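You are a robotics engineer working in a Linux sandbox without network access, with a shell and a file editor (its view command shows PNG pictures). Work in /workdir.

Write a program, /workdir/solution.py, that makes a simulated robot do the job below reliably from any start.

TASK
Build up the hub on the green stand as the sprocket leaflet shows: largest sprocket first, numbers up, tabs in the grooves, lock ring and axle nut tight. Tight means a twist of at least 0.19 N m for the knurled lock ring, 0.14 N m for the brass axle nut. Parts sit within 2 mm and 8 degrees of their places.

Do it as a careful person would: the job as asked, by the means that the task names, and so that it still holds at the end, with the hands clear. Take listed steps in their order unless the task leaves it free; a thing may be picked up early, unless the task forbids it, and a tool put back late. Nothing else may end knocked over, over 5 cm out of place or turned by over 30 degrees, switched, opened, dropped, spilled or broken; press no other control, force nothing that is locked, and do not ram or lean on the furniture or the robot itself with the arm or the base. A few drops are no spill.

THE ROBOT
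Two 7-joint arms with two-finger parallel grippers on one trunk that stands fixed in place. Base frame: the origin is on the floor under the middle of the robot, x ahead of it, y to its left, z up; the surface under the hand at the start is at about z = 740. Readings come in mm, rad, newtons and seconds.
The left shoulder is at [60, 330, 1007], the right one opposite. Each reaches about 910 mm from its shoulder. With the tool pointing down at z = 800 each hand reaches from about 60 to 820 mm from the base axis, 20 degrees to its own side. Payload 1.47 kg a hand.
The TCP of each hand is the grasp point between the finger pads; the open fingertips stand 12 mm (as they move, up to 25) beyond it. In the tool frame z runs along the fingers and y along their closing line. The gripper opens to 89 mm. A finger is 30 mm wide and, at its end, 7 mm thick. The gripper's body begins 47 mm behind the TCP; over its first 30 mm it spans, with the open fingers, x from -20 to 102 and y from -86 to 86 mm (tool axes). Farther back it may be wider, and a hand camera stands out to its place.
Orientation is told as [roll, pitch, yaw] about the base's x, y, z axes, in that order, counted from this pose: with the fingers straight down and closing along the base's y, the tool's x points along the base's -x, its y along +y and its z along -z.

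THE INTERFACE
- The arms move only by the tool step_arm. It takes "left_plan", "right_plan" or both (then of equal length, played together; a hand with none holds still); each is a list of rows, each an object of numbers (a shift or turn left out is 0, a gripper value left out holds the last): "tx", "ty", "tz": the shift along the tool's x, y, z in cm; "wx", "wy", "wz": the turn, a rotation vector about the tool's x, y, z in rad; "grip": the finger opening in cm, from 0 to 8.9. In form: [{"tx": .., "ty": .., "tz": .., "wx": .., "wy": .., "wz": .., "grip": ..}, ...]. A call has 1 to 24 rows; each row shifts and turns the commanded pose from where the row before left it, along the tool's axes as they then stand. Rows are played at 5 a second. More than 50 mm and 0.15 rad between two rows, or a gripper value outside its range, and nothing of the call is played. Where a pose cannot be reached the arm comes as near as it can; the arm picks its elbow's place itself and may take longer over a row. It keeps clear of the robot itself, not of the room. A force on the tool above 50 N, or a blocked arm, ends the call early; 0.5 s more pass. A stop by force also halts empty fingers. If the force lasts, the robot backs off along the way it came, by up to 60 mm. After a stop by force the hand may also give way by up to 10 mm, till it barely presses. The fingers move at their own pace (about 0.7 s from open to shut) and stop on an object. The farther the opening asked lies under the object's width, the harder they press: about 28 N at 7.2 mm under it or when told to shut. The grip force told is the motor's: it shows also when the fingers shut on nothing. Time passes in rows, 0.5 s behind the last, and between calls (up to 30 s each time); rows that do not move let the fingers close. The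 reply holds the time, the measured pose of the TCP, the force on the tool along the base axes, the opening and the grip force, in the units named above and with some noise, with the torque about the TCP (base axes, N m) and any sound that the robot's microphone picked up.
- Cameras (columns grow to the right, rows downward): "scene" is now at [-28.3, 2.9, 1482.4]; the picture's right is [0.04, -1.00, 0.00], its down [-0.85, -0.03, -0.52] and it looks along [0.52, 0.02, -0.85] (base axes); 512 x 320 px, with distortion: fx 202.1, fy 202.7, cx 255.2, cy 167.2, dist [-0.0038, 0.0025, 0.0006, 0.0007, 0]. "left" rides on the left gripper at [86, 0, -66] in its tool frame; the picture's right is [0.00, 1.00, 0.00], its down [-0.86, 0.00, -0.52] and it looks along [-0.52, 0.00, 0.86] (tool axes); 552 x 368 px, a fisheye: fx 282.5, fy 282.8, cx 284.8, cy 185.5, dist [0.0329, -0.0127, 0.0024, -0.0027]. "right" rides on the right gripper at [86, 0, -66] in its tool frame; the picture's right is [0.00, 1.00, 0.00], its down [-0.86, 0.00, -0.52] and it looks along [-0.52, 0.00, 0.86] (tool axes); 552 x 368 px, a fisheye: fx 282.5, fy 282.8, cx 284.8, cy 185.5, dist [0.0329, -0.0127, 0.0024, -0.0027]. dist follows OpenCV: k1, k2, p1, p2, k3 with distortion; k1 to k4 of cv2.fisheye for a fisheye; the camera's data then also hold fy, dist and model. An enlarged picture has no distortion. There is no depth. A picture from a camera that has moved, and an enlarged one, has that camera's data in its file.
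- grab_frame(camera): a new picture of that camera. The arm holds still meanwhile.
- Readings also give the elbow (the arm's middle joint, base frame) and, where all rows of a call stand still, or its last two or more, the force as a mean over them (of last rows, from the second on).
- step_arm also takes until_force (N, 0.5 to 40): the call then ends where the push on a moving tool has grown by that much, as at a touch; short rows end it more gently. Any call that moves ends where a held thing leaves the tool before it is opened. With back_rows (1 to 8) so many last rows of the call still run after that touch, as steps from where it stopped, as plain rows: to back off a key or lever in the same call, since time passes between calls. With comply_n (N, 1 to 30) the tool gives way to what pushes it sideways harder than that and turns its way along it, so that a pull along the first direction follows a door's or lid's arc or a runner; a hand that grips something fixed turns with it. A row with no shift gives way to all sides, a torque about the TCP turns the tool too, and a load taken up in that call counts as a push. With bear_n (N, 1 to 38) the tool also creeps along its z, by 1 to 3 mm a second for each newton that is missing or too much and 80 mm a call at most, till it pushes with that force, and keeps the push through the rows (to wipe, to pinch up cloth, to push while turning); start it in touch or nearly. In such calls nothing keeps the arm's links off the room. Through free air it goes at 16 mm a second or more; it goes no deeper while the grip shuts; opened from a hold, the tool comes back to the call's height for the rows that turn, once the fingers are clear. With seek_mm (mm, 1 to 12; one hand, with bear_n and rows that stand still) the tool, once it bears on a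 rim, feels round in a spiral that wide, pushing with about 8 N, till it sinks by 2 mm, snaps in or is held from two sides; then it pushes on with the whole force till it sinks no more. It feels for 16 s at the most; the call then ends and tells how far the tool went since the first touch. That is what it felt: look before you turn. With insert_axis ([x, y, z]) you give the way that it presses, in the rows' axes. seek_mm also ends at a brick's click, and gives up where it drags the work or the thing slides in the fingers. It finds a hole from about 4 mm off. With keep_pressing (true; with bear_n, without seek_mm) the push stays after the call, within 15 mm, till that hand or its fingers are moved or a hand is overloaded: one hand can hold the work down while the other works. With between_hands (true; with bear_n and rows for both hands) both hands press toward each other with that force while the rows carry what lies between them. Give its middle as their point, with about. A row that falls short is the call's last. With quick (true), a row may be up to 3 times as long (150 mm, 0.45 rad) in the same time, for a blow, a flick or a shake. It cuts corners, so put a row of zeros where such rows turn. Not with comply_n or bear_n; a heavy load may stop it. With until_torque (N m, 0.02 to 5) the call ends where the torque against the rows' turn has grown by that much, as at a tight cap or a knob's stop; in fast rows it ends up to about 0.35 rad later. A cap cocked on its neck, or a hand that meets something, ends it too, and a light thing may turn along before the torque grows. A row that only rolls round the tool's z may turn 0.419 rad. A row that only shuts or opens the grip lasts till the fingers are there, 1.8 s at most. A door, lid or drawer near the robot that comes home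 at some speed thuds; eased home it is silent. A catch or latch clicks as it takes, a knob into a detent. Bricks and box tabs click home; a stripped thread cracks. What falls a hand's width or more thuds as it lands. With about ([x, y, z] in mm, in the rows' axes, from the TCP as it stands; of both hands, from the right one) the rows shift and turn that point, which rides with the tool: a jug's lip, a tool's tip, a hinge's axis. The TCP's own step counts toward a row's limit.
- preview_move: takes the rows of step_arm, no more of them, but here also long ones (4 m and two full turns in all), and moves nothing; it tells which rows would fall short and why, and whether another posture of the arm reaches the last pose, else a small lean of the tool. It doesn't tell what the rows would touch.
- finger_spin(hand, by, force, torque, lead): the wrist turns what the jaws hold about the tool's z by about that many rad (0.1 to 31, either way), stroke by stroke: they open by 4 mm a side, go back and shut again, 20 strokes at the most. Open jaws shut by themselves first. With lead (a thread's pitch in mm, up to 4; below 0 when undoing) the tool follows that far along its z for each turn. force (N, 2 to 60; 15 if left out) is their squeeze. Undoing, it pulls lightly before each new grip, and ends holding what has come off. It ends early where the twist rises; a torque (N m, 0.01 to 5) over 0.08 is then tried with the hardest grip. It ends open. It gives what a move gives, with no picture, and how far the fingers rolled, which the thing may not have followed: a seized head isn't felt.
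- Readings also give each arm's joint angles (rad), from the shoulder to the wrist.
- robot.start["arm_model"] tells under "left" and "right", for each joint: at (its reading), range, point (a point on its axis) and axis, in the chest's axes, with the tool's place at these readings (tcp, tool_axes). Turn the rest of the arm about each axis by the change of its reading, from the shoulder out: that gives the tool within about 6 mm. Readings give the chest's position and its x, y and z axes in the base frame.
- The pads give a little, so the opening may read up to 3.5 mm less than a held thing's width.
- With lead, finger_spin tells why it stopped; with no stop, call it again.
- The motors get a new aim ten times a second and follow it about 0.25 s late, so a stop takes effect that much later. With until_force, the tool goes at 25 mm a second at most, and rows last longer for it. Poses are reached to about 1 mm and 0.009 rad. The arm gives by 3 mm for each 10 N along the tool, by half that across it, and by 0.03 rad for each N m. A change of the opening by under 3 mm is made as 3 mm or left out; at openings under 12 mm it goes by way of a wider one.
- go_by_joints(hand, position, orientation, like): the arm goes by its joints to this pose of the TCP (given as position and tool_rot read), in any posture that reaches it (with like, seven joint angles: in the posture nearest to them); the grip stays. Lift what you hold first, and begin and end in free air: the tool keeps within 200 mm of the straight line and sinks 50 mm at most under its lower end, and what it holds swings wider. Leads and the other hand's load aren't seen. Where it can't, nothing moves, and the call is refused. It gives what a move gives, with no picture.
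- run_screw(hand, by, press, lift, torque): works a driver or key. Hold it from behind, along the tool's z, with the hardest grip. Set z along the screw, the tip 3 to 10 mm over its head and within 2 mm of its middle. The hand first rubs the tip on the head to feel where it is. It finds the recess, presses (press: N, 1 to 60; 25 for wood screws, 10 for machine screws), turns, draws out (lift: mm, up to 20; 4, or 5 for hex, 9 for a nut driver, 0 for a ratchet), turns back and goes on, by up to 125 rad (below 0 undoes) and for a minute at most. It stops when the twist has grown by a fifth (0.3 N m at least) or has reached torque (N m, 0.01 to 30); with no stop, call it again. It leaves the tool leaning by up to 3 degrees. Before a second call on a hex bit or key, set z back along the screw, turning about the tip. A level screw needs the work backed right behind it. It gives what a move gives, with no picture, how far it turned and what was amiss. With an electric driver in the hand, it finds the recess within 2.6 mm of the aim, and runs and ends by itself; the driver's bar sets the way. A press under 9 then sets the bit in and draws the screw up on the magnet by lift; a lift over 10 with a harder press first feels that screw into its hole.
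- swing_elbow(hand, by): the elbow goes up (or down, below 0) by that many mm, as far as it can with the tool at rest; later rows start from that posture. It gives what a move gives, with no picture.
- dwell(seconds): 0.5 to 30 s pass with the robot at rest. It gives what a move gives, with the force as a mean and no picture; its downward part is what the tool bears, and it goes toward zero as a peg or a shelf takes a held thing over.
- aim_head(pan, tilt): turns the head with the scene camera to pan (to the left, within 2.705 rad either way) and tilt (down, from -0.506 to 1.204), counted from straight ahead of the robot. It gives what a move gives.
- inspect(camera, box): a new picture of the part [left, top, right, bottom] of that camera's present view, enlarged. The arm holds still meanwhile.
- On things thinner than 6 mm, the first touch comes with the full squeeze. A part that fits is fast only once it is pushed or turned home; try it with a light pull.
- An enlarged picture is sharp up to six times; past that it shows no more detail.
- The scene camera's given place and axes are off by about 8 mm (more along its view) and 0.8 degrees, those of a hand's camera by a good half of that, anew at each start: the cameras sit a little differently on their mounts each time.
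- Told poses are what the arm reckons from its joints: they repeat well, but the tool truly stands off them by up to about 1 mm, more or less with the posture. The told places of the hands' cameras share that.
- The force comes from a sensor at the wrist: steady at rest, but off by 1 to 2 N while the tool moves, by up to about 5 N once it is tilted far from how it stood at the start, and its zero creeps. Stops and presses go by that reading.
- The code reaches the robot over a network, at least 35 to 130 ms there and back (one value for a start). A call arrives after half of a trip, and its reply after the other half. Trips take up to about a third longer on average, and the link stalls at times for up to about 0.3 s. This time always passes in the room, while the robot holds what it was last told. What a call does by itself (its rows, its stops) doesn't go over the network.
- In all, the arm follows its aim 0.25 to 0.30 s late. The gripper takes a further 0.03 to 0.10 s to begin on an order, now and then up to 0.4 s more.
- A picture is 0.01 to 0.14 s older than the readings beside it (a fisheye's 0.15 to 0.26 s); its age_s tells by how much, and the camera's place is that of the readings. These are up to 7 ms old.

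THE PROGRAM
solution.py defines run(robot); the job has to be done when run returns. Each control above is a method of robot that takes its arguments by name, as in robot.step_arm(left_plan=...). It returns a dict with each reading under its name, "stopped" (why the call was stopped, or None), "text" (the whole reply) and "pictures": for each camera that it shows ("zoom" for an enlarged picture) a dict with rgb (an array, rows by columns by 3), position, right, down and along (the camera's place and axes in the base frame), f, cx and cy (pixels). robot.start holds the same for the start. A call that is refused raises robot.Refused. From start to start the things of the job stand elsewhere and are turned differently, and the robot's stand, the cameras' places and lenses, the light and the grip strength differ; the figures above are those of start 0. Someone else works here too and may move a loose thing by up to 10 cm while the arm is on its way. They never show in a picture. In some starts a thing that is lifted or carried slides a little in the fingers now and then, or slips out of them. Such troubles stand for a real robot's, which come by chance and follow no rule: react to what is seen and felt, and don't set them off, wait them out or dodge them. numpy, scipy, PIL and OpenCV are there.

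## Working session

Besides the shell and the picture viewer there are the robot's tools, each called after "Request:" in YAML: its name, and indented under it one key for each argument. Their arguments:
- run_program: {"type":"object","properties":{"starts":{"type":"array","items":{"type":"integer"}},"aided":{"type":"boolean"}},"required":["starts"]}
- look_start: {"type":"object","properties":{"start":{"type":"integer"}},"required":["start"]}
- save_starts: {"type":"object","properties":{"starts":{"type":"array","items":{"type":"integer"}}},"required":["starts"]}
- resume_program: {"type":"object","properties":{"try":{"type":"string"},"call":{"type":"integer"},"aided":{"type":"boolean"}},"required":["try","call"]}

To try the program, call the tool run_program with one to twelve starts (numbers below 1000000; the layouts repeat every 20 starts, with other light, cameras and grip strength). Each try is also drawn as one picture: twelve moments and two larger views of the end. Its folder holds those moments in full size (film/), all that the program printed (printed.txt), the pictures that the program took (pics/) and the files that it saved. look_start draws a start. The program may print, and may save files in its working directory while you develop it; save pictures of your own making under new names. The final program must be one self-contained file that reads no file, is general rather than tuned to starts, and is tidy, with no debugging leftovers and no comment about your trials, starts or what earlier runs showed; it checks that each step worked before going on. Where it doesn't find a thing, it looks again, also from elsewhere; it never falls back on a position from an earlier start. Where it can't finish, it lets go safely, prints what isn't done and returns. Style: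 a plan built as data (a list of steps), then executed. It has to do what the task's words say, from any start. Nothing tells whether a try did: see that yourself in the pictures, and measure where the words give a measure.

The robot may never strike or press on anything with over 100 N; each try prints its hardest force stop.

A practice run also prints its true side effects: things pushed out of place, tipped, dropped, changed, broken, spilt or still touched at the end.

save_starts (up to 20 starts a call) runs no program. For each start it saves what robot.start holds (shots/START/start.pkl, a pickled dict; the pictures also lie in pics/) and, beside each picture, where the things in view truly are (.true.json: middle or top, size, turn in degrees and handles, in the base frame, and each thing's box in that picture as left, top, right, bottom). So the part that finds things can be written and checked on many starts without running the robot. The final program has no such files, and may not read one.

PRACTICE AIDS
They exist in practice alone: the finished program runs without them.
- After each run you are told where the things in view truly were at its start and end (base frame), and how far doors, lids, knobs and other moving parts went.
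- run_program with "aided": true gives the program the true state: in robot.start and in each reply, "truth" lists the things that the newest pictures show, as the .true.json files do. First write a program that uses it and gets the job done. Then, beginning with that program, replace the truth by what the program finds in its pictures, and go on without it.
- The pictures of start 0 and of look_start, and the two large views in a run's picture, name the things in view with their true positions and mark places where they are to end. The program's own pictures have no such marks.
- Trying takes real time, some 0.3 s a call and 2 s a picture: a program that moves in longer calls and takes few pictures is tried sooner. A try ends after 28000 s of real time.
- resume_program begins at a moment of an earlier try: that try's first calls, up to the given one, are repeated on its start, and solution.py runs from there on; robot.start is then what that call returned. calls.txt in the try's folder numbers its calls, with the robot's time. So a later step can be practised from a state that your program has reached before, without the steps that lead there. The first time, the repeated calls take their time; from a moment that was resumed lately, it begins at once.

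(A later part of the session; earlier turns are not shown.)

```bash
cd /workdir && cat src/e_parts.py src/f_find.py; cat dev/hooks.py dev/mk.sh dev/sum.sh dev/venv.py
```

```text
# ---------------------------------------------------------------- the parts and how to hold them

@dataclass(frozen=True)
class Grasp:
    tool: Pose      # in the part's frame
    width: float
    lean: float     # the tool's pitch, where it is free to choose; the hand comes in along it

    @property
    def opening(self):
        return min(89.0, self.width + 6)


def upright_grasp(yaw, width, depth, offset=(0, 0)):
    """Fingers straight down, their tips `depth` under the part's top."""
    axes = tool_axes(yaw)
    return Grasp(Pose(-axes @ [*offset, fingertip(width) - depth], axes), width, 0.0)


def corner_grasp(yaw, pitch, width, depth, inset=0.0, lean=0.0):
    """Fingers leaning, their lowest corners `depth` under the part's top."""
    axes = tool_axes(yaw, pitch)
    corner = turn(z=yaw) @ [inset, 0, -depth]
    return Grasp(Pose(corner - axes @ [-15, 0, fingertip(width)], axes), width, lean)


def sprocket_grasps(teeth):
    tip, half = pitch_radius(teeth) + 2.25, math.pi / teeth
    pair = tip * math.cos(half) + 0.83 * math.sin(half)
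    if teeth > 21:      # wider than the jaws: by the middle, through two windows
        return [corner_grasp(yaw, math.pi / 4, 47.0, 7) for yaw in spins(6)]
    if teeth == 21:     # just too wide: by two teeth off the middle
        return [upright_grasp(yaw, 84.0, 5.5, (-24, 0)) for yaw in spins(teeth, math.pi / 2)]
    if teeth % 2 == 0:  # two teeth on each pad
        return [upright_grasp(yaw, 2 * pair, 5.5) for yaw in spins(teeth, half)]
    return [upright_grasp(yaw, tip + pair, 5.5, (0, (-1) ** k * (pair - tip) / 2))  # one tooth against two
            for k, yaw in enumerate(spins(2 * teeth, math.pi))]


def tumbled_grasps(pose):
    """Grasps from straight above for the sleeve where it leans or lies on its side."""
    middle, fall = pose([0, 0, -6.5]), math.atan2(pose.R[1, 2], pose.R[0, 2])
    tools = [Pose(middle - axes @ [offset, 0, fingertip(18) - 5], axes)
             for axes in (tool_axes(fall), tool_axes(fall + math.pi)) for offset in (0, -10, 10)]
    return [Grasp(pose.inv * tool, 18, 0.0) for tool in tools]


@dataclass(frozen=True, eq=False)
class Kind:
    name: str
    shape: Callable
    radius: float
    bore: float
    height: float
    perch: float                # its top over the board while it sits on its peg
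    grasps: list
    corners: int = 0            # how often its outline repeats; 0 if it is round
    keyed: bool = False         # it has tabs
    face: tuple = (0, 0)        # the radii between which its colour is judged
    tint: Callable = None       # of (redder, yellower) than its surroundings: 0 to 1


def ramp(value, none, full):
    return np.clip((value - none) / (full - none), 0, 1)


GUARD = Kind("spoke guard", guard_shape(), 61.5, 17.5, 2, 14, corners=6,
             grasps=[corner_grasp(yaw, math.pi / 4, 55.6, 7) for yaw in spins(6, math.pi / 6)])
SPROCKETS = [Kind(f"{teeth}-tooth sprocket", sprocket_shape(teeth), pitch_radius(teeth) + 2.25, 15.6, 2, 14,
                  sprocket_grasps(teeth), corners=teeth, keyed=True) for teeth in (28, 24, 21, 19, 17, 15, 13, 12)]
SPACER = Kind("spacer ring", ring_shape(21.0, 17.5, 2.3), 21, 17.5, 2.85, 12.9, [upright_grasp(yaw, 41.7, 4.4) for yaw in spins(24)],
              face=(18, 20.5), tint=lambda redder, yellower: ramp(redder, 0.1, 0.3))
LOCK_RING = Kind("lock ring", ring_shape(20.87, 14.72, 8.6), 21, 14.7, 9, 17, [upright_grasp(yaw, 41.7, 6) for yaw in spins(24)],
                 face=(15.5, 20), tint=lambda redder, yellower: ramp(yellower, 0, -0.15))
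SLEEVE = Kind("sleeve", sleeve_shape(), 9, 5.2, 13, 18,
              [upright_grasp(yaw, 18, 8.5, (offset, 0)) for offset in (0, -10, 10) for yaw in spins(24)]
              + [corner_grasp(yaw, pitch, 18, 10.5, 4, pitch) for pitch in (0.25, 0.45) for yaw in spins(24)],
              face=(5.8, 8.2), tint=lambda redder, yellower: ramp(yellower, 0.02, -0.12))
NUT = Kind("axle nut", nut_shape(), 9.7, 5, 9, 17, [upright_grasp(yaw, 16.8, 6) for yaw in spins(6, math.pi / 2)], corners=6,
           face=(5.8, 8.0), tint=lambda redder, yellower: ramp(yellower, 0.02, 0.15))


@dataclass(frozen=True)
class Step:
    kind: Kind
    mouth: float        # the height on the hub at which its bore has to find the shaft
    seat: float         # the height of its underside when it is home
    torque: float = 0   # N m, for the parts that are screwed on

    @property
    def top(self):
        return self.seat + self.kind.height


def build_plan():
    """The leaflet's steps."""
    stack = [GUARD, SPROCKETS[0]]
    for sprocket in SPROCKETS[1:]:
        stack += [SPACER, sprocket]
    plan, height = [], SHOULDER
    for kind in stack:
        plan.append(Step(kind, 0.0, height))
        height += kind.height
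    return plan + [Step(LOCK_RING, THREAD_TOP, height, torque=0.28),
                   Step(SLEEVE, AXLE_TOP, THREAD_TOP),
                   Step(NUT, AXLE_TOP, THREAD_TOP + SLEEVE.height, torque=0.2)]


# ---------------------------------------------------------------- room for the hand

def block(xs, ys, zs):
    return np.stack(np.meshgrid(*[np.linspace(a, b, 2 + int(abs(b - a) / 9)) for a, b in (xs, ys, zs)]), -1).reshape(-1, 3)


def hand_points(opening):
    """Points that fill the hand, in the tool frame."""
    y, tip = opening / 2, fingertip(opening)
    knuckle = np.array([0, 55 + 0.37 * opening, -36 - 0.38 * opening])
    link = np.linspace([0, y + 16, tip - 42], knuckle, 7)
    finger = np.vstack([block((-15, 15), (y, y + 7), (tip - 40, tip)), block((-10, 10), (y + 7, y + 14), (tip - 42, tip - 10)),
                        link + [7, 0, 0], link - [7, 0, 0], block((-7, 7), (knuckle[1],) * 2, (knuckle[2] - 20, knuckle[2]))])
    body = [block((-21 - 0.16 * back, 31 + 0.07 * back), (-53, 53), (-47 - back,) * 2) for back in range(0, 161, 16)]
    return np.vstack([finger, finger * [1, -1, 1], *body,
                      block((-59, -34), (-18, 18), (-124, -83)), block((82, 114), (-15, 15), (-102, -66))])


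def clearance(points, columns):
    """The least distance from the points to upright columns (x, y, radius, low, high)."""
    x, y, radius, low, high = np.array(columns).T[:, :, None]
    beside = np.hypot(points[:, 0] - x, points[:, 1] - y) - radius
    beyond = np.maximum(low - points[:, 2], points[:, 2] - high)
    return float((np.hypot(np.maximum(beside, 0), np.maximum(beyond, 0)) + np.minimum(np.maximum(beside, beyond), 0)).min())


# ---------------------------------------------------------------- finding the parts

TABLE, BOARD, STAND_TOP = -134.3, -125.3, -111.0        # heights in the hub's frame
BOARD_LOW, BOARD_HIGH = np.array([-172, -381]), np.array([159, 381])


@dataclass(eq=False)
class Sighting:
    kind: Kind
    pose: Pose
    score: float


def find_stand(view):
    """The middle of the green stand's top, or None."""
    chart = Map([view], level([500, 0, 762]), (330, 520), 2.0)
    red, green, blue = np.log(cv2.GaussianBlur(chart.rgb, (0, 0), 1.0) + 12).transpose(2, 0, 1)
    mask = ((green - red > 0.15) & (green - blue > 0.08)).astype(np.uint8)
    best, stand = 45.0, None
    for contour in cv2.findContours(cv2.morphologyEx(mask, cv2.MORPH_CLOSE, np.ones((5, 5))), cv2.RETR_EXTERNAL, cv2.CHAIN_APPROX_NONE)[0]:
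        centre, size, _ = cv2.minAreaRect(contour)
        miss = np.abs(np.multiply(size, chart.cell) - 113).sum()
        if miss < best:
            best, stand = miss, chart.pose(*centre).p
    return stand


def find_hub(view, guess):
    """The hub's pose within some centimetres of the guess, and how well it fits."""
    shape, fits = hub_shape(), []
    for rise in range(-15, 16, 5):
        pose = guess + rise * UP
        for spread, count in ((45, 6), (15, 6), (5, 24)):
            pose = search(view, shape, level(pose.p), spread, yawed(spins(count, period=2 * math.pi / 3)))
        fits.append(refine([(view, shape)], pose, [4, 4, 4, 0, 0, 0.05]))
    pose, support = best_of(fits)
    return level(pose.p, wrap(pose.yaw, 2 * math.pi / 3)), support


def ring_mean(chart, image, inner, outer):
    n = int(outer / chart.cell) + 1
    radius = np.hypot(*np.meshgrid(*[np.arange(-n, n + 1) * chart.cell] * 2))
    ring = ((radius >= inner) & (radius <= outer)).astype(np.float32)
    return cv2.filter2D(image, -1, ring / ring.sum())


def outline_turns(kind, count):
    """Turns that tell the part's outline apart."""
    return yawed(spins(count * (2 if kind is GUARD else 1), period=2 * math.pi / kind.corners) if kind.corners else [0.0])


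def spot_parts(chart, kinds):
    """Places in the map that may hold the parts, the likeliest first. Parts on top of each other
    are allowed for, but a small part is not looked for inside a clearly seen large one."""
    tone, free, sightings = np.log(chart.rgb + 12), np.ones(chart.rgb.shape[:2], np.float32), []
    for kind in sorted(set(kinds), key=lambda k: (-k.radius, k.name == LOCK_RING.name)):
        turns, outline = outline_turns(kind, 6), kind.shape(1e4 * UP)
        matches = np.array([chart.match(posed(lambda eye: outline, variant)) for variant in turns])
        scores = matches.max(0) * (0.6 + 0.4 * free)
        if kind.tint:
            colour = ring_mean(chart, tone, *kind.face) - ring_mean(chart, tone, kind.face[1] + 5, kind.face[1] + 10)
            red, green, blue = colour.transpose(2, 0, 1)
            scores *= 0.4 + 0.6 * kind.tint(red - green, red - blue)
        for rank in range(kinds.count(kind) + 3):
            _, score, _, (column, row) = cv2.minMaxLoc(scores)
            cv2.circle(scores, (column, row), int(kind.radius / chart.cell), 0, -1)
            if score > 0.25:
                sightings.append(Sighting(kind, chart.pose(column, row) * turns[matches[:, row, column].argmax()], score))
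            if score > 0.35 and rank < kinds.count(kind):
                cv2.circle(free, (column, row), int(kind.radius / chart.cell), 0, -1)
    return sightings


def along_sight(view, pose, rise):
    """The pose, moved along the line of sight till it is so much higher."""
    ray = pose.p - view.camera.p
    return pose + ray * rise / ray[2]


def leeway(kind, shift, rise, tilt):
    return [shift, shift, rise, tilt, tilt, 0.05 * bool(kind.corners)]


def fit_part(view, kind, guess, spread, tilt=0.0, shape=None):
    """The pose of a part that lies near the guess and leans by about this much, and how well it fits."""
    shape, middle = shape or kind.shape, Pose([0, 0, -kind.height / 2])
    falls = spins(1 if tilt == 0 else 16 if tilt < 1 else 36)
    stances = [middle * Pose(R=turn(tilt * math.cos(fall), tilt * math.sin(fall))) * middle.inv for fall in falls]
    pose = search(view, shape, guess, spread, [stance * spin for stance in stances for spin in outline_turns(kind, 10)])
    if kind.keyed:
        pose = search(view, shape, pose, 1.5, yawed(spins(kind.corners)))
    return refine([(view, shape)], pose, leeway(kind, 3, 2, 0.15 if tilt else 0.02))


# ======== dev hooks
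import builtins, pickle, time as _time
np.set_printoptions(suppress=True, precision=2, linewidth=200)
_LOG = open('log.txt', 'a')
def log(*a): builtins.print(*a, file=_LOG, flush=True)
_N = [0, 0]
_call = Link.__call__
def _logged(self, control, **a):
    _N[0] += 1
    try: r = _call(self, control, **a)
    except Trouble as e: log('#', _N[0], control, 'REFUSED', e); raise
    h = a.get('hand') or ('left' if 'left_plan' in a else 'right' if 'right_plan' in a else None)
    if control == 'preview_move': log('#', _N[0], r['text'][:300])
    elif h:
        extra = {k: v for k, v in a.items() if k not in ('hand', 'left_plan', 'right_plan', 'like', 'position', 'orientation')}
        log(f"#{_N[0]} t={r['time']} {control[:4]} {h[0]} n={len(a.get(h+'_plan', []))} {extra or ''} p{r[h+'_position']} r{r[h+'_tool_rot']} F{r[h+'_wrist_force']} T{r[h+'_torque']} w={r[h+'_grip_width']} gf={r[h+'_finger_force']} q7={r[h+'_joint angles'][6]} {(r['stopped'] or '').replace('the force on the tool changed by as much as was asked; the commanded pose now lies on the row','F').replace(' hand)',')').replace('stopped in row','STOP')[:400].split(chr(39)+'s line')[0]} {r.get('sound', '')}")
        if control == 'finger_spin': log('   ', {k: v for k, v in r.items() if not k.startswith(('left', 'right', 'chest', 'head', 'text', 'pictures', 'truth'))})
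    return r
Link.__call__ = _logged
_vinit = View.__init__
def _vsave(self, picture, camera):
    _vinit(self, picture, camera); self.n = _N[0]
View.__init__ = _vsave
def dump(name, view, **more):
    ok, buf = cv2.imencode('.png', view.rgb)
    pickle.dump(dict(png=buf, f=view.f, cx=view.centre[0], cy=view.centre[1], cam=(view.camera.p, view.camera.R), **more), open(name + '.pkl', 'wb'))
_look = Arm.look
def _looked(self, point, radius):
    v = _look(self, point, radius); dump(f'v{_N[0]:03d}', v, tool=(self.pose.p, self.pose.R), w=self.opening, P=np.array(point), arm=self.name); return v
Arm.look = _looked
_hlook = Head.look
def _hlooked(self, points=None):
    v = _hlook(self, points)
    if v is not None: dump(f'h{_N[0]:03d}', v)
    return v
Head.look = _hlooked
def note(*a): log('   *', *[np.round(x, 2) if isinstance(x, (float, np.floating, np.ndarray)) else x for x in a])
_survey = Job.survey
def _surveyed(self, *a):
    _survey(self, *a); note('hub', self.hub.p, self.hub.yaw, 'head error', self.head_error, [(h.p, round(h.yaw, 3)) for h in self.hubs.values()])
    for k in dict.fromkeys(s.kind for s in self.sightings): note(k.name, *[f'{s.score:.2f}{(s.pose.p - self.hub.p)[:2].round()}' for s in self.sightings if s.kind is k])
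Job.survey = _surveyed
cd /workdir; cat src/[a-z]_*.py dev/hooks.py $@ > solution.py; python3 -m py_compile solution.py
for d in "$@"; do echo "## $d"; grep '\*' $d/log.txt | grep -E '=====|hub \[[ -]*[0-9]\.|rim|peck|down|seat|TROUBLE|spun|thread' | cut -c6-140 | sed -E 's/  +/ /g; s/\[ /[/g; s/ \]/]/g; s/seat [a-z0-9 -]*\[/seat [/; s/True/T/; s/False/F/; s/-tooth sprocket/T/' | awk '/=====/{printf "\n%s %s: ",$2,$3; next} {printf "%s | ",$0}'; echo; done
import pickle,glob,sys,time,os
for _f in sorted(glob.glob('/workdir/src/[a-z]_*.py')): exec(open(_f).read())
np.set_printoptions(suppress=True, precision=2, linewidth=200)
def note(*a): print('   *', *[np.round(x, 2) if isinstance(x, (float, np.floating, np.ndarray)) else x for x in a])
def ld(s,n,run='019'): return pickle.load(open(f'/workdir/runs/{run}_start{s}/{n}.pkl','rb'))
def draw(view,shape,pose,col=(255,0,255),scale=1,im=None):
    if im is None: im=cv2.resize(view.rgb,None,fx=scale,fy=scale,interpolation=cv2.INTER_CUBIC).copy()
    P,T=shape(pose.inv(view.camera.p)); uv=view.pixels(pose(P)); uv=uv[view.shows(uv)]
    for u,v in (uv+.5)*scale-.5: im[int(round(v)),int(round(u))]=col; im[int(round(v))-1,int(round(u))]=col
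    return im
def show(ims,cols,out='/tmp/a.png',size=None):
    if size: ims=[cv2.resize(i,(size,int(size*i.shape[0]/i.shape[1])),interpolation=cv2.INTER_AREA) for i in ims]
    h=max(i.shape[0] for i in ims); w=max(i.shape[1] for i in ims); W=np.zeros((h*((len(ims)+cols-1)//cols),w*cols,3),np.uint8)
    for k,i in enumerate(ims): W[k//cols*h:k//cols*h+i.shape[0],k%cols*w:k%cols*w+i.shape[1]]=i
    cv2.imwrite(out,W[...,::-1])
STARTS=[0,1,4,5,6,8,10,12]
def mounts(): return {k:Pose(*v) for k,v in pickle.load(open('/tmp/mounts.pkl','rb')).items()}
def hv(s,n,run='019'):
    z=ld(s,n,run); return hand_view(z,Pose(*z['tcp']),MOUNTS[s,n.split('_')[0]],z['w']),z
def lv(path):
    z=pickle.load(open(path,'rb')); z['rgb']=cv2.imdecode(z['png'],1)
    if 'tool' in z:
        T=Pose(*z['tool']); v=hand_view(z,T,T.inv*Pose(*z['cam']),z['w']); v.tool=T
    else: v=View(z,Pose(*z['cam']))
    v.z=z; return v
class FakeRobot:
    Refused=KeyError
    def __init__(s,n=0): s.start=pickle.load(open(f'/workdir/shots/{n}/start.pkl','rb'))
```

```bash
cd /workdir && grep -n '=====' runs/028_start2/log.txt | tail -5; awk '/===== 15/{f=1} f' runs/028_start2/log.txt | cut -c1-230 | head -190
```

```text
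1296:   * ===== 14 spacer ring
1353:   * ===== 15 12-tooth sprocket
1393:   * ===== 16 lock ring
1427:   * ===== 17 sleeve
1456:   * ===== 18 axle nut
   * ===== 15 12-tooth sprocket
#963 t=1486.2 step r n=12  p[415.4, -233.4, 843.0] r[0.003, 0.0, -1.829] F[-0.3, 1.1, -0.7] T[-0.16, -0.06, -0.01] w=77.5 gf=0.1 q7=-1.103  
   * look 12-tooth sprocket [ 417.4  -235.85  763.01] 0.0 0.0 0.79
   * grasp right -1.83 0.0 [ 0.    0.   16.74] 12
#965 t=1488.4 step r n=4  p[417.1, -235.8, 844.1] r[0.003, 0.0, -1.829] F[-0.3, 1.4, -0.8] T[-0.2, -0.06, -0.01] w=57.6 gf=0.0 q7=-1.108  
#966 t=1489.6 step r n=3  p[417.5, -235.6, 804.4] r[0.003, 0.0, -1.829] F[-0.2, 1.2, -0.6] T[-0.18, -0.04, -0.01] w=57.6 gf=0.0 q7=-1.063  
   * again [ 417.66 -235.83  763.2 ] 0.0 0.0 0.78 0.87
#968 t=1491.0 step r n=3  p[417.5, -235.8, 794.2] r[-0.003, -0.002, -1.838] F[-0.3, 1.3, -0.9] T[-0.19, -0.05, -0.01] w=57.6 gf=0.0 q7=-1.04  
#969 t=1493.1 step r n=8 {'until_force': 3} p[417.5, -236.0, 779.8] r[-0.005, -0.002, -1.838] F[0.0, 1.3, -0.9] T[-0.19, -0.01, -0.01] w=57.6 gf=0.1 q7=-1.012  
#970 t=1494.5 step r n=3  p[417.5, -236.0, 780.0] r[-0.004, -0.002, -1.829] F[-0.3, 1.4, -0.2] T[-0.2, -0.04, -0.02] w=54.0 gf=24.9 q7=-1.023  
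#971 t=1496.0 step r n=5 {'until_force': 12} p[417.5, -236.0, 789.3] r[-0.005, -0.002, -1.829] F[-0.2, 1.2, -0.8] T[-0.18, -0.03, -0.01] w=54.0 gf=25.9 q7=-1.042  
#972 t=1497.4 step r n=4  p[417.3, -235.7, 844.8] r[0.0, 0.0, -1.831] F[-0.3, 1.3, -0.6] T[-0.2, -0.05, -0.01] w=54.0 gf=24.5 q7=-1.112  
#973 t=1500.4 step r n=12  p[434.9, 7.7, 935.8] r[-0.004, 0.004, -1.831] F[-0.3, 1.1, -0.9] T[-0.17, -0.05, -0.01] w=54.0 gf=25.8 q7=-0.489  
   * held [-0.42 -0.58  0.56] [-0.01 -0.03 -0.27] 0.9
   * hub [-0.98 -0.52  0.  ] 0.84
#975 t=1501.7 step r n=3  p[434.9, 7.7, 935.9] r[-0.004, 0.004, -1.831] F[-0.3, 1.1, -0.8] T[-0.17, -0.05, -0.01] w=54.0 gf=25.5 q7=-0.489  
#976 t=1503.7 step r n=7 {'until_force': 3} p[434.5, 8.6, 908.5] r[-0.003, 0.002, -1.829] F[-0.1, 1.2, -0.9] T[-0.18, -0.02, 0.0] w=54.0 gf=24.9 q7=-0.466  
#977 t=1505.8 step r n=8 {'until_force': 3} p[434.8, 8.6, 896.6] r[-0.003, 0.004, -1.829] F[-0.3, 1.4, -0.9] T[-0.19, -0.06, -0.01] w=54.0 gf=25.4 q7=-0.454  
#978 t=1507.2 step r n=4  p[434.9, 8.1, 896.6] r[-0.002, -0.005, -1.683] F[-0.3, 1.2, -1.0] T[-0.18, -0.06, -0.01] w=54.0 gf=25.7 q7=-0.59  
#979 t=1509.0 step r n=18 {'until_force': 1.2} p[434.9, 8.4, 894.6] r[-0.002, -0.005, -1.683] F[-0.1, 1.3, -0.4] T[-0.18, -0.03, -0.01] w=54.0 gf=25.5 q7=-0.588 STOP 6 (right): F 
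   * held [ 0.05  0.01 -0.09] [-0.01  0.18  0.08] 0.82
   * rim [ 0.35 -0.06  1.58]
   * hub [-0.29  1.41  1.58] 0.4
#981 t=1510.7 step r n=5  p[434.8, 8.1, 896.0] r[-0.003, -0.005, -1.831] F[-0.1, 1.3, -1.0] T[-0.19, -0.03, -0.01] w=54.0 gf=25.6 q7=-0.449  
#982 t=1512.5 step r n=11 {'until_force': 1.2} p[435.3, 8.5, 894.3] r[-0.003, -0.005, -1.831] F[-0.1, 1.4, -0.3] T[-0.16, -0.04, 0.0] w=54.0 gf=25.4 q7=-0.447 STOP 7 (right): F 
   * peck [0. 0.] True [ 0.71  0.11 -0.3 ]
#983 t=1513.9 step r n=4  p[434.8, 8.4, 895.8] r[-0.003, -0.007, -1.831] F[-0.1, 1.4, -1.0] T[-0.21, -0.03, -0.02] w=54.0 gf=25.3 q7=-0.449  
#984 t=1515.8 step r n=10 {'until_force': 1.2} p[435.2, 8.8, 893.9] r[-0.003, -0.007, -1.831] F[0.3, 1.7, -0.9] T[-0.2, 0.01, 0.0] w=54.0 gf=25.6 q7=-0.445 STOP 7 (right): F 
   * peck [0. 0.] True [ 0.6   0.38 -0.7 ]
#985 t=1517.2 step r n=4  p[435.0, 7.7, 896.1] r[-0.004, -0.005, -1.831] F[0.1, 1.9, -0.6] T[-0.16, -0.06, 0.0] w=54.0 gf=25.3 q7=-0.45  
#986 t=1518.9 step r n=10 {'until_force': 1.2} p[435.0, 7.7, 894.4] r[-0.004, -0.007, -1.831] F[-0.2, 1.2, -0.6] T[-0.17, -0.04, -0.01] w=54.0 gf=25.4 q7=-0.449 STOP 6 (right): F 
   * peck [-0.06 -0.5 ] True [ 0.38 -0.72 -0.2 ]
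   * held [-0.   -0.02  0.06] [-0.08  0.78  0.04] 0.81
   * hub [-0.24  1.23  1.58] 0.38
#988 t=1520.4 step r n=4  p[434.3, 8.8, 895.5] r[-0.002, -0.014, -1.831] F[-0.2, 1.1, -1.1] T[-0.17, -0.04, 0.0] w=54.0 gf=25.4 q7=-0.438  
#989 t=1523.0 step r n=10 {'until_force': 1.2} p[435.0, 8.9, 892.6] r[-0.008, -0.016, -1.831] F[-0.1, 1.0, -0.4] T[-0.14, -0.06, 0.0] w=54.0 gf=25.6 q7=-0.442  
   * peck [0.06 0.5 ] False [ 0.26  0.36 -2.05]
#990 t=1524.4 step r n=3  p[435.0, 8.9, 892.6] r[-0.008, -0.016, -1.831] F[-0.2, 1.1, -0.9] T[-0.16, -0.04, 0.0] w=58.1 gf=0.1 q7=-0.442  
#991 t=1525.9 step r n=5  p[434.9, 9.1, 936.7] r[-0.008, -0.016, -1.831] F[0.0, 1.3, -0.9] T[-0.19, -0.01, -0.01] w=58.1 gf=0.1 q7=-0.476  
   * seat 12-tooth sprocket [-0.68 -0.07  0.67] 0.09 -0.06 0.82
   * ===== 16 lock ring
#993 t=1530.3 step r n=14  p[407.7, -327.7, 845.1] r[-0.005, 0.0, -1.565] F[-0.2, 1.3, -0.8] T[-0.19, -0.04, -0.01] w=67.9 gf=0.1 q7=-1.602  
   * look lock ring [ 407.46 -329.18  765.23] 0.0 0.0 0.71
   * grasp right -1.57 0.0 [ 0.    0.   17.67] 12
#995 t=1532.5 step r n=4  p[408.4, -329.7, 848.8] r[0.002, -0.002, -1.574] F[-0.3, 1.4, -1.0] T[-0.2, -0.06, -0.01] w=48.0 gf=0.0 q7=-1.599  
#996 t=1533.7 step r n=3  p[407.1, -329.3, 809.0] r[0.002, -0.002, -1.574] F[-0.2, 1.3, -0.8] T[-0.18, -0.03, -0.01] w=48.0 gf=0.2 q7=-1.585  
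   * again [ 407.47 -329.15  765.29] -0.0 0.0 0.68 0.65
#998 t=1535.0 step r n=3  p[407.1, -329.2, 797.4] r[0.002, -0.002, -1.565] F[-0.3, 1.2, -0.7] T[-0.18, -0.05, -0.01] w=48.0 gf=0.1 q7=-1.587  
#999 t=1537.1 step r n=8 {'until_force': 3} p[407.6, -329.3, 783.1] r[0.002, -0.002, -1.565] F[-0.3, 1.2, -0.9] T[-0.18, -0.07, -0.01] w=48.0 gf=0.1 q7=-1.576  
#1000 t=1538.5 step r n=3  p[407.5, -329.3, 783.2] r[0.002, -0.002, -1.574] F[-0.4, 1.2, -0.8] T[-0.18, -0.06, 0.0] w=42.0 gf=22.5 q7=-1.567  
#1001 t=1540.1 step r n=5 {'until_force': 12} p[408.1, -329.3, 793.4] r[0.003, -0.002, -1.574] F[-0.3, 1.4, -1.2] T[-0.21, -0.06, -0.02] w=42.0 gf=22.6 q7=-1.574  
#1002 t=1541.4 step r n=4  p[407.8, -328.8, 848.3] r[0.002, -0.002, -1.574] F[-0.3, 1.3, -1.3] T[-0.18, -0.05, -0.01] w=42.0 gf=21.6 q7=-1.595  
#1003 t=1544.8 step r n=14  p[435.3, 9.1, 943.1] r[0.002, -0.002, -1.574] F[-0.4, 1.1, -1.1] T[-0.15, -0.07, -0.01] w=42.0 gf=22.0 q7=-0.749  
   * held [-0.02  0.08  0.17] [-0.05 -0.26 -0.  ] 0.62
   * hub [-0.47 -0.44  0.  ] 0.71
#1005 t=1546.1 step r n=3  p[434.3, 8.0, 943.2] r[0.002, -0.002, -1.574] F[-0.4, 1.3, -1.3] T[-0.19, -0.06, -0.01] w=42.0 gf=22.3 q7=-0.75  
#1006 t=1548.1 step r n=7 {'until_force': 3} p[434.5, 8.2, 915.5] r[0.002, -0.002, -1.574] F[-0.1, 1.4, -1.0] T[-0.2, -0.02, -0.01] w=42.0 gf=22.8 q7=-0.731  
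#1007 t=1549.2 step r n=3  p[437.8, 7.8, 914.3] r[0.002, -0.002, -1.574] F[-0.2, 1.2, -1.0] T[-0.19, -0.05, -0.01] w=42.0 gf=21.9 q7=-0.731  
#1008 t=1551.9 step r n=18 {'until_force': 1.2} p[437.9, 8.1, 911.1] r[0.002, -0.002, -1.574] F[-0.3, 1.2, -0.8] T[-0.17, -0.05, -0.01] w=42.0 gf=22.2 q7=-0.73 STOP 10 (right): F 
   * held [-0.03  0.    0.02] [0.07 0.07 0.  ] 0.62
   * rim [ 3.35 -0.22 10.23]
   * hub [-0.68 -0.96 -0.57] 0.5
#1010 t=1553.4 step r n=4  p[433.9, 8.0, 912.1] r[0.002, -0.002, -1.574] F[-0.2, 1.0, -1.0] T[-0.14, -0.05, 0.0] w=42.0 gf=22.0 q7=-0.73  
#1011 t=1556.7 step r n=14 {'until_force': 1.2} p[435.0, 7.7, 907.4] r[0.002, 0.007, -1.574] F[-0.1, 1.1, -1.1] T[-0.17, -0.03, -0.01] w=42.0 gf=22.6 q7=-0.735  
   * peck [0. 0.] False [0.66 0.16 7.1 ]
#1012 t=1558.0 step r n=8 {'until_force': 3} p[434.4, 7.8, 905.7] r[0.002, 0.007, -1.574] F[-0.2, 1.2, -1.0] T[-0.17, -0.05, -0.01] w=42.0 gf=21.6 q7=-0.733 STOP 4 (right): F 
   * thread [0.06 0.26 5.4 ] 0.75
#1013 t=1630.1 fing r n=0 {'by': 31, 'torque': 0.28, 'lead': 1.0} p[434.0, 9.8, 904.2] r[-0.011, -0.005, 2.374] F[-0.4, 1.2, -0.8] T[-0.18, -0.06, -0.02] w=61.9 gf=0.0 q7=1.541 the twist at the wrist rose to the torque asked for 
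    {'stopped': 'the twist at the wrist rose to the torque asked for', 'time': 1630.1, 'fingers rolled': 18.309, 'strokes': 8}
#1014 t=1631.9 step r n=6  p[433.9, 9.5, 904.3] r[-0.007, 0.009, -2.37] F[-0.5, 1.0, -0.8] T[-0.15, -0.09, -0.01] w=61.9 gf=0.1 q7=0.021  
   * spun 2.91 [-0.36  2.04  4.  ]
#1015 t=1633.2 step r n=3  p[434.0, 9.5, 904.3] r[-0.007, 0.009, -2.372] F[-0.5, 1.0, -0.9] T[-0.14, -0.09, -0.01] w=48.0 gf=0.0 q7=0.023  
#1016 t=1634.8 step r n=5  p[434.0, 9.8, 949.2] r[-0.007, 0.009, -2.372] F[-0.3, 0.9, -0.8] T[-0.12, -0.07, -0.01] w=48.0 gf=0.0 q7=0.003  
   * seat lock ring [-0.87  0.19  1.14] 0.19 0.0 0.68
   * ===== 17 sleeve
#1018 t=1643.2 step r n=16  p[279.3, -479.7, 1020.3] r[-0.002, 0.0, -1.571] F[-0.2, 1.3, -0.7] T[-0.19, -0.03, -0.02] w=48.0 gf=0.0 q7=-1.766  
#1019 t=1646.8 step l n=13  p[432.5, 249.6, 841.1] r[-0.003, -0.004, 1.574] F[0.3, -0.3, -0.7] T[0.05, 0.07, -0.01] w=43.7 gf=0.0 q7=-1.316  
   * look sleeve [432.81 251.27 761.94] -0.0 0.01 0.75
   * grasp left 1.57 0.0 [ 0.    0.   16.46] 12
#1021 t=1652.6 step l n=4  p[432.5, 251.8, 843.1] r[-0.003, -0.004, 1.574] F[0.1, -0.5, -0.6] T[0.07, 0.06, -0.01] w=24.5 gf=0.0 q7=-1.319  
#1022 t=1653.7 step l n=3  p[432.8, 251.2, 802.7] r[-0.002, -0.012, 1.574] F[0.2, -0.5, -0.9] T[0.07, 0.06, -0.01] w=24.5 gf=0.1 q7=-1.344  
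   * again [432.65 252.81 759.2 ] 0.0 0.03 0.63 0.63
#1024 t=1655.1 step l n=3  p[433.0, 252.6, 789.1] r[0.0, 0.0, 1.571] F[0.2, -0.5, -0.7] T[0.07, 0.06, -0.01] w=24.5 gf=0.1 q7=-1.393  
#1025 t=1657.0 step l n=7 {'until_force': 3} p[432.2, 252.7, 775.6] r[0.0, 0.0, 1.571] F[0.0, -0.4, -0.7] T[0.05, 0.04, -0.01] w=24.5 gf=0.0 q7=-1.414  
#1026 t=1658.4 step l n=3  p[432.2, 252.7, 775.7] r[0.0, 0.0, 1.571] F[0.0, -0.7, -0.5] T[0.08, 0.06, -0.02] w=18.0 gf=22.1 q7=-1.414  
#1027 t=1660.0 step l n=5 {'until_force': 12} p[432.4, 252.7, 785.5] r[0.0, 0.0, 1.571] F[0.2, -0.5, -0.8] T[0.07, 0.06, -0.02] w=17.5 gf=22.5 q7=-1.396  
#1028 t=1661.4 step l n=4  p[432.4, 252.6, 840.5] r[0.0, 0.0, 1.572] F[0.3, -0.4, -0.7] T[0.06, 0.08, -0.01] w=17.5 gf=22.4 q7=-1.333  
#1029 t=1664.4 step l n=12  p[434.5, 9.9, 946.2] r[0.0, 0.0, 1.571] F[0.0, -0.5, -0.8] T[0.07, 0.04, -0.02] w=17.5 gf=22.6 q7=-0.862  
   * held [0.16 0.51 0.01] [-0.25 -1.68 -0.02] 0.61
   * hub [-0.52  0.22  0.  ] 0.75
#1031 t=1665.6 step l n=3  p[431.0, 11.3, 944.2] r[-0.005, 0.026, 1.571] F[0.0, -0.5, -0.9] T[0.07, 0.05, -0.02] w=17.5 gf=22.5 q7=-0.876  
#1032 t=1669.6 step l n=18 {'until_force': 1.2} p[431.4, 11.4, 938.2] r[-0.005, 0.026, 1.571] F[-0.4, -0.4, -0.5] T[0.06, 0.0, -0.02] w=17.5 gf=22.5 q7=-0.876 STOP 17 (left): F 
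   * held [-0.3   0.17 -0.01] [0.99 0.66 0.03] 0.66
   * rim [-3.13  0.69 34.28]
   * hub [-0.28  1.48 -2.32] 0.5
#1034 t=1671.1 step l n=4  p[435.5, 11.9, 939.8] r[0.012, 0.016, 1.572] F[-0.1, -0.2, -0.8] T[0.0, 0.02, -0.02] w=17.5 gf=22.2 q7=-0.885  
#1035 t=1674.5 step l n=14 {'until_force': 1.2} p[435.2, 12.3, 933.8] r[0.012, 0.016, 1.572] F[0.4, -0.3, -0.9] T[0.03, 0.11, -0.01] w=17.5 gf=22.8 q7=-0.887  
   * peck [0. 0.] False [-0.06  0.62 32.2 ]
#1036 t=1678.9 step l n=19 {'until_force': 2.5} p[435.5, 11.7, 912.1] r[0.012, 0.016, 1.572] F[-0.3, -0.1, 0.0] T[0.04, 0.02, -0.01] w=17.5 gf=22.2 q7=-0.887  
   * down [ 0.24  0.02 10.5 ] 10.8 -4.11
#1037 t=1680.2 step l n=3  p[435.4, 11.7, 912.0] r[0.012, 0.02, 1.573] F[-0.1, -0.2, -0.7] T[0.02, 0.03, -0.03] w=24.0 gf=0.1 q7=-0.89  
#1038 t=1681.8 step l n=5  p[435.1, 11.9, 956.3] r[0.012, 0.02, 1.573] F[0.0, -0.1, -1.0] T[0.01, 0.04, -0.01] w=24.0 gf=0.1 q7=-0.887  
   * seat sleeve [ 0.07 -0.19 -0.74] 2.11 -0.0 0.75
   * ===== 18 axle nut
#1040 t=1685.9 step l n=16  p[279.4, 480.1, 1019.0] r[-0.002, 0.0, 1.569] F[0.0, -0.2, -0.9] T[0.02, 0.04, -0.02] w=24.0 gf=0.0 q7=-1.684  
#1041 t=1688.7 step r n=10  p[324.2, -341.6, 845.4] r[-0.002, 0.0, -1.573] F[-0.4, 1.1, -0.7] T[-0.16, -0.07, -0.02] w=42.7 gf=0.1 q7=-1.44  
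   * look axle nut [ 324.46 -343.21  765.76] -0.0 0.0 0.97
   * grasp right -1.57 0.0 [ 0.    0.   18.96] 12
#1043 t=1690.6 step r n=4  p[324.3, -342.6, 849.5] r[-0.002, 0.0, -1.571] F[-0.5, 1.1, -0.9] T[-0.16, -0.09, -0.02] w=22.8 gf=0.0 q7=-1.443  
#1044 t=1691.8 step r n=3  p[324.0, -342.9, 810.1] r[-0.002, 0.0, -1.571] F[-0.4, 1.1, -0.9] T[-0.16, -0.06, -0.01] w=22.8 gf=0.1 q7=-1.449  
   * again [ 324.2  -344.41  763.46] -0.01 0.03 0.63 0.64
#1046 t=1693.1 step r n=3  p[324.7, -344.7, 796.6] r[-0.002, 0.0, -1.581] F[-0.4, 0.9, -0.8] T[-0.14, -0.07, -0.01] w=22.8 gf=0.0 q7=-1.449  
#1047 t=1695.3 step r n=8 {'until_force': 3} p[324.0, -344.7, 782.1] r[-0.002, 0.0, -1.579] F[-0.3, 1.1, -0.9] T[-0.16, -0.06, -0.01] w=22.8 gf=0.1 q7=-1.456  
#1048 t=1696.6 step r n=3  p[324.0, -344.7, 782.1] r[-0.002, 0.0, -1.579] F[-0.4, 1.1, -0.8] T[-0.16, -0.06, -0.01] w=16.8 gf=24.4 q7=-1.456  
#1049 t=1698.2 step r n=5 {'until_force': 12} p[323.8, -344.9, 792.0] r[-0.002, 0.0, -1.579] F[-0.3, 1.0, -1.0] T[-0.15, -0.05, -0.02] w=16.8 gf=23.9 q7=-1.45  
#1050 t=1699.6 step r n=4  p[324.2, -344.6, 847.1] r[-0.002, 0.0, -1.579] F[-0.3, 1.0, -1.0] T[-0.14, -0.04, -0.02] w=16.8 gf=24.1 q7=-1.44  
#1051 t=1703.2 step r n=15  p[435.1, 9.1, 943.5] r[-0.002, 0.0, -1.581] F[-0.3, 1.0, -1.1] T[-0.15, -0.05, -0.02] w=16.8 gf=23.2 q7=-0.805  
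   * held [ 1.44 -0.23 -2.24] [-0.2  -0.51 -0.4 ] 0.93
   * hub [-0.37 -0.33  0.  ] 0.74
#1053 t=1704.5 step r n=3  p[438.3, 6.6, 938.4] r[-0.002, 0.009, -1.59] F[-0.2, 1.1, -1.0] T[-0.16, -0.04, -0.02] w=16.8 gf=24.2 q7=-0.81  
#1054 t=1706.9 step r n=18 {'until_force': 1.2} p[438.4, 6.7, 936.2] r[-0.002, 0.007, -1.59] F[-0.4, 1.0, -0.4] T[-0.17, -0.05, -0.01] w=16.8 gf=24.3 q7=-0.81 STOP 9 (right): F 
   * held [ 0.05 -0.05 -0.02] [-0.05  0.13  0.03] 0.93
   * rim [ 3.68  0.11 37.07]
   * hub [-0.68  1.62  0.47] 0.44
#1056 t=1708.4 step r n=4  p[434.0, 8.7, 937.6] r[-0.002, 0.009, -1.588] F[-0.2, 0.9, -0.7] T[-0.12, -0.04, -0.02] w=16.8 gf=23.8 q7=-0.803  
#1057 t=1710.3 step r n=14 {'until_force': 1.2} p[435.3, 8.7, 936.0] r[-0.002, 0.007, -1.59] F[-0.5, 1.0, -0.6] T[-0.16, -0.08, -0.01] w=16.8 gf=24.4 q7=-0.803 STOP 7 (right): F 
   * peck [0. 0.] True [ 0.9   0.18 36.4 ]
#1058 t=1711.7 step r n=4  p[435.0, 8.9, 937.8] r[-0.002, 0.009, -1.59] F[-0.4, 1.2, -0.7] T[-0.18, -0.07, -0.02] w=16.8 gf=23.9 q7=-0.803  
#1059 t=1713.8 step r n=14 {'until_force': 1.2} p[434.8, 8.5, 935.8] r[-0.01, 0.0, -1.581] F[-0.2, 0.6, -0.8] T[-0.15, -0.06, -0.01] w=16.8 gf=23.7 q7=-0.81 STOP 8 (right): F 
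   * peck [0. 0.] True [ 0.18 -0.2  36.19]
#1060 t=1715.2 step r n=4  p[434.8, 8.5, 937.8] r[-0.01, 0.0, -1.581] F[-0.1, 1.0, -0.8] T[-0.14, -0.03, -0.02] w=16.8 gf=23.7 q7=-0.812  
#1061 t=1717.4 step r n=14 {'until_force': 1.2} p[434.8, 8.2, 935.2] r[-0.01, 0.0, -1.581] F[-0.1, 0.5, -0.6] T[-0.13, -0.06, -0.01] w=16.8 gf=23.9 q7=-0.812 STOP 8 (right): F 
   * peck [-0.01 -0.5 ] True [ 0.18 -0.5  35.59]
   * held [ 0.07  0.04 -0.15] [ 0.12  0.03 -0.04] 0.93
   * hub [-0.15  2.02  0.47] 0.47
#1063 t=1718.9 step r n=4  p[434.9, 9.3, 936.7] r[-0.01, 0.0, -1.581] F[-0.3, 0.9, -0.9] T[-0.12, -0.06, -0.01] w=16.8 gf=23.4 q7=-0.81  
#1064 t=1720.7 step r n=12 {'until_force': 1.2} p[434.8, 9.4, 936.1] r[0.0, 0.008, -1.59] F[-0.2, 1.0, -0.5] T[-0.14, -0.06, -0.02] w=16.8 gf=23.9 q7=-0.801 STOP 6 (right): F 
   * peck [0.01 0.5 ] True [-0.06  0.58 36.65]
#1065 t=1722.0 step r n=4  p[435.8, 9.2, 937.6] r[0.0, 0.008, -1.59] F[-0.4, 1.0, -0.9] T[-0.14, -0.06, -0.02] w=16.8 gf=23.8 q7=-0.803  
#1066 t=1723.8 step r n=14 {'until_force': 1.2} p[435.8, 9.1, 936.1] r[0.0, 0.008, -1.59] F[-0.3, 1.1, -0.5] T[-0.17, -0.04, -0.02] w=16.8 gf=23.5 q7=-0.803 STOP 6 (right): F 
   * peck [ 0.43 -0.26] True [ 0.94  0.27 36.65]
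#1067 t=1725.2 step r n=4  p[434.4, 9.1, 937.8] r[0.0, 0.008, -1.588] F[-0.5, 1.1, -0.9] T[-0.16, -0.07, -0.01] w=16.8 gf=24.2 q7=-0.801  
#1068 t=1727.1 step r n=15 {'until_force': 1.2} p[434.6, 9.2, 936.1] r[0.0, 0.008, -1.59] F[-0.4, 1.1, -0.6] T[-0.17, -0.06, -0.02] w=16.8 gf=23.7 q7=-0.801 STOP 7 (right): F 
   * peck [-0.43  0.26] True [-0.26  0.38 36.65]
#1069 t=1728.5 step r n=4  p[435.5, 8.9, 937.7] r[0.0, 0.008, -1.59] F[-0.5, 1.0, -0.9] T[-0.14, -0.08, -0.02] w=16.8 gf=23.5 q7=-0.803  
#1070 t=1730.3 step r n=14 {'until_force': 1.2} p[435.5, 9.0, 936.1] r[-0.009, 0.009, -1.581] F[-0.3, 1.0, -0.4] T[-0.14, -0.05, -0.02] w=16.8 gf=23.4 q7=-0.817 STOP 6 (right): F 
   * peck [0.44 0.24] True [ 0.39  0.2  36.65]
   * held [ 0.05 -0.   -0.05] [ 0.01 -0.2   0.01] 0.96
   * hub [-0.31  1.67  0.47] 0.45
#1072 t=1731.8 step r n=4  p[434.6, 8.0, 937.6] r[-0.009, 0.009, -1.581] F[-0.2, 0.9, -0.9] T[-0.14, -0.04, -0.01] w=16.8 gf=24.5 q7=-0.817  
#1073 t=1734.3 step r n=15 {'until_force': 1.2} p[434.6, 7.4, 935.0] r[-0.009, 0.009, -1.581] F[-0.3, 0.5, -0.6] T[-0.17, -0.08, -0.02] w=16.8 gf=24.2 q7=-0.819 STOP 10 (right): F 
   * peck [-0.44 -0.24] True [-0.36 -1.02 35.6 ]
#1074 t=1735.7 step r n=4  p[434.6, 7.4, 937.2] r[-0.009, 0.009, -1.581] F[-0.4, 1.0, -0.9] T[-0.15, -0.08, -0.02] w=16.8 gf=24.0 q7=-0.819  
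#1075 t=1738.0 step r n=13 {'until_force': 1.2} p[434.6, 7.4, 934.8] r[-0.006, 0.009, -1.587] F[-0.4, 1.0, -0.9] T[-0.16, -0.08, -0.02] w=16.8 gf=24.0 q7=-0.81 STOP 9 (right): F 
   * peck [-0.02 -1.  ] True [-0.27 -1.02 35.4 ]
#1076 t=1739.4 step r n=4  p[434.8, 9.5, 936.7] r[-0.006, 0.009, -1.587] F[-0.3, 0.7, -1.1] T[-0.1, -0.06, -0.02] w=16.8 gf=24.2 q7=-0.808  
#1077 t=1741.0 step r n=12 {'until_force': 1.2} p[435.1, 9.5, 936.1] r[-0.006, 0.009, -1.587] F[-0.5, 0.8, -0.5] T[-0.14, -0.06, -0.02] w=16.8 gf=23.5 q7=-0.806 STOP 5 (right): F 
   * peck [0.02 1.  ] True [ 0.24  1.07 36.7 ]
#1078 t=1742.3 step r n=4  p[435.7, 8.2, 937.6] r[-0.006, 0.009, -1.587] F[-0.2, 1.0, -1.1] T[-0.14, -0.04, -0.02] w=16.8 gf=23.6 q7=-0.81  
#1079 t=1744.3 step r n=14 {'until_force': 1.2} p[435.7, 8.3, 936.0] r[-0.006, 0.009, -1.587] F[-0.4, 0.9, -0.6] T[-0.14, -0.04, -0.02] w=16.8 gf=23.9 q7=-0.81 STOP 7 (right): F 
   * peck [ 0.86 -0.52] True [ 0.83 -0.13 36.6 ]
   * held [ 0.01 -0.   -0.02] [ 0.   -0.11  0.06] 0.94
   * hub [-0.17  1.72  0.47] 0.43
#1081 t=1745.8 step r n=4  p[434.8, 8.3, 937.3] r[-0.006, 0.009, -1.587] F[-0.2, 1.1, -0.9] T[-0.17, -0.04, -0.02] w=16.8 gf=23.9 q7=-0.81  
#1082 t=1747.8 step r n=14 {'until_force': 1.2} p[434.5, 8.9, 935.9] r[-0.006, 0.009, -1.587] F[-0.2, 0.8, -0.5] T[-0.15, -0.05, -0.02] w=16.8 gf=24.0 q7=-0.806 STOP 7 (right): F 
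   * peck [-0.86  0.52] True [-0.51  0.42 36.52]
#1083 t=1749.2 step r n=4  p[435.7, 9.0, 937.1] r[-0.006, 0.009, -1.587] F[-0.3, 1.1, -0.9] T[-0.15, -0.05, -0.01] w=16.8 gf=23.8 q7=-0.808  
#1084 t=1751.2 step r n=14 {'until_force': 1.2} p[435.8, 9.1, 935.8] r[-0.006, 0.009, -1.587] F[-0.4, 0.9, -0.2] T[-0.16, -0.05, -0.02] w=16.8 gf=23.4 q7=-0.808 STOP 7 (right): F 
   * peck [0.87 0.48] True [ 0.79  0.62 36.42]
#1085 t=1752.5 step r n=4  p[434.3, 8.0, 937.6] r[-0.006, 0.009, -1.587] F[-0.2, 1.1, -0.8] T[-0.16, -0.04, -0.02] w=16.8 gf=24.1 q7=-0.81  
#1086 t=1754.5 step r n=14 {'until_force': 1.2} p[434.8, 7.9, 935.5] r[-0.005, 0.012, -1.586] F[0.0, 0.7, -0.7] T[-0.15, -0.01, -0.02] w=16.8 gf=23.9 q7=-0.812 STOP 7 (right): F 
   * peck [-0.87 -0.48] True [-0.19 -0.5  36.13]
   * TROUBLE the axle nut does not go onto the hub
#1087 t=1756.5 step r n=7  p[434.0, 8.0, 980.7] r[-0.005, 0.012, -1.586] F[-0.1, 1.0, -0.9] T[-0.14, -0.02, -0.03] w=16.8 gf=23.4 q7=-0.815  
#1088 t=1757.9 step r n=4  p[435.1, 8.6, 941.8] r[-0.005, 0.012, -1.586] F[0.1, 1.0, -0.9] T[-0.14, 0.0, -0.02] w=16.8 gf=23.3 q7=-0.812  
   * held [-0.06 -0.01  0.09] [-0.08 -0.09  0.  ] 0.94
   * hub [-0.27  1.91  0.47] 0.43
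#1090 t=1759.2 step r n=3  p[438.5, 8.2, 939.0] r[-0.005, 0.012, -1.586] F[-0.2, 0.9, -0.8] T[-0.13, -0.04, -0.02] w=16.8 gf=23.8 q7=-0.815  
#1091 t=1762.0 step r n=18 {'until_force': 1.2} p[438.5, 8.4, 936.1] r[-0.005, 0.012, -1.586] F[-0.1, 1.0, -0.2] T[-0.16, -0.01, -0.01] w=16.8 gf=24.1 q7=-0.813 STOP 11 (right): F 
   * held [ 0.   -0.02 -0.01] [ 0.05 -0.02  0.05] 0.95
   * rim [ 3.6  -0.27 36.64]
   * hub [-0.28  1.69  0.51] 0.34
#1093 t=1763.5 step r n=4  p[435.5, 8.6, 937.7] r[-0.005, 0.012, -1.586] F[0.1, 0.9, -1.0] T[-0.13, 0.01, -0.02] w=16.8 gf=23.3 q7=-0.812  
#1094 t=1765.4 step r n=14 {'until_force': 1.2} p[435.4, 8.5, 935.9] r[-0.005, 0.012, -1.586] F[0.0, 1.1, -0.3] T[-0.16, 0.01, -0.02] w=16.8 gf=23.6 q7=-0.81 STOP 7 (right): F 
   * peck [0. 0.] True [ 0.5  -0.17 36.4 ]
#1095 t=1766.8 step r n=4  p[435.3, 8.5, 937.8] r[-0.005, 0.012, -1.586] F[0.1, 1.1, -0.9] T[-0.16, 0.0, -0.02] w=16.8 gf=23.7 q7=-0.812  
#1096 t=1768.7 step r n=14 {'until_force': 1.2} p[434.8, 8.4, 936.2] r[-0.004, 0.012, -1.581] F[0.1, 1.0, -0.6] T[-0.14, -0.01, -0.02] w=16.8 gf=24.2 q7=-0.813 STOP 7 (right): F 
   * peck [0. 0.] True [-0.08 -0.26 36.7 ]
#1097 t=1770.1 step r n=4  p[434.6, 8.5, 937.5] r[-0.004, 0.012, -1.581] F[-0.1, 1.0, -1.0] T[-0.14, -0.01, -0.02] w=16.8 gf=23.8 q7=-0.813  
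#1098 t=1772.4 step r n=14 {'until_force': 1.2} p[434.8, 8.0, 935.3] r[-0.004, 0.012, -1.581] F[0.4, 0.6, -0.9] T[-0.17, 0.03, -0.02] w=16.8 gf=23.5 q7=-0.813 STOP 9 (right): F 
```

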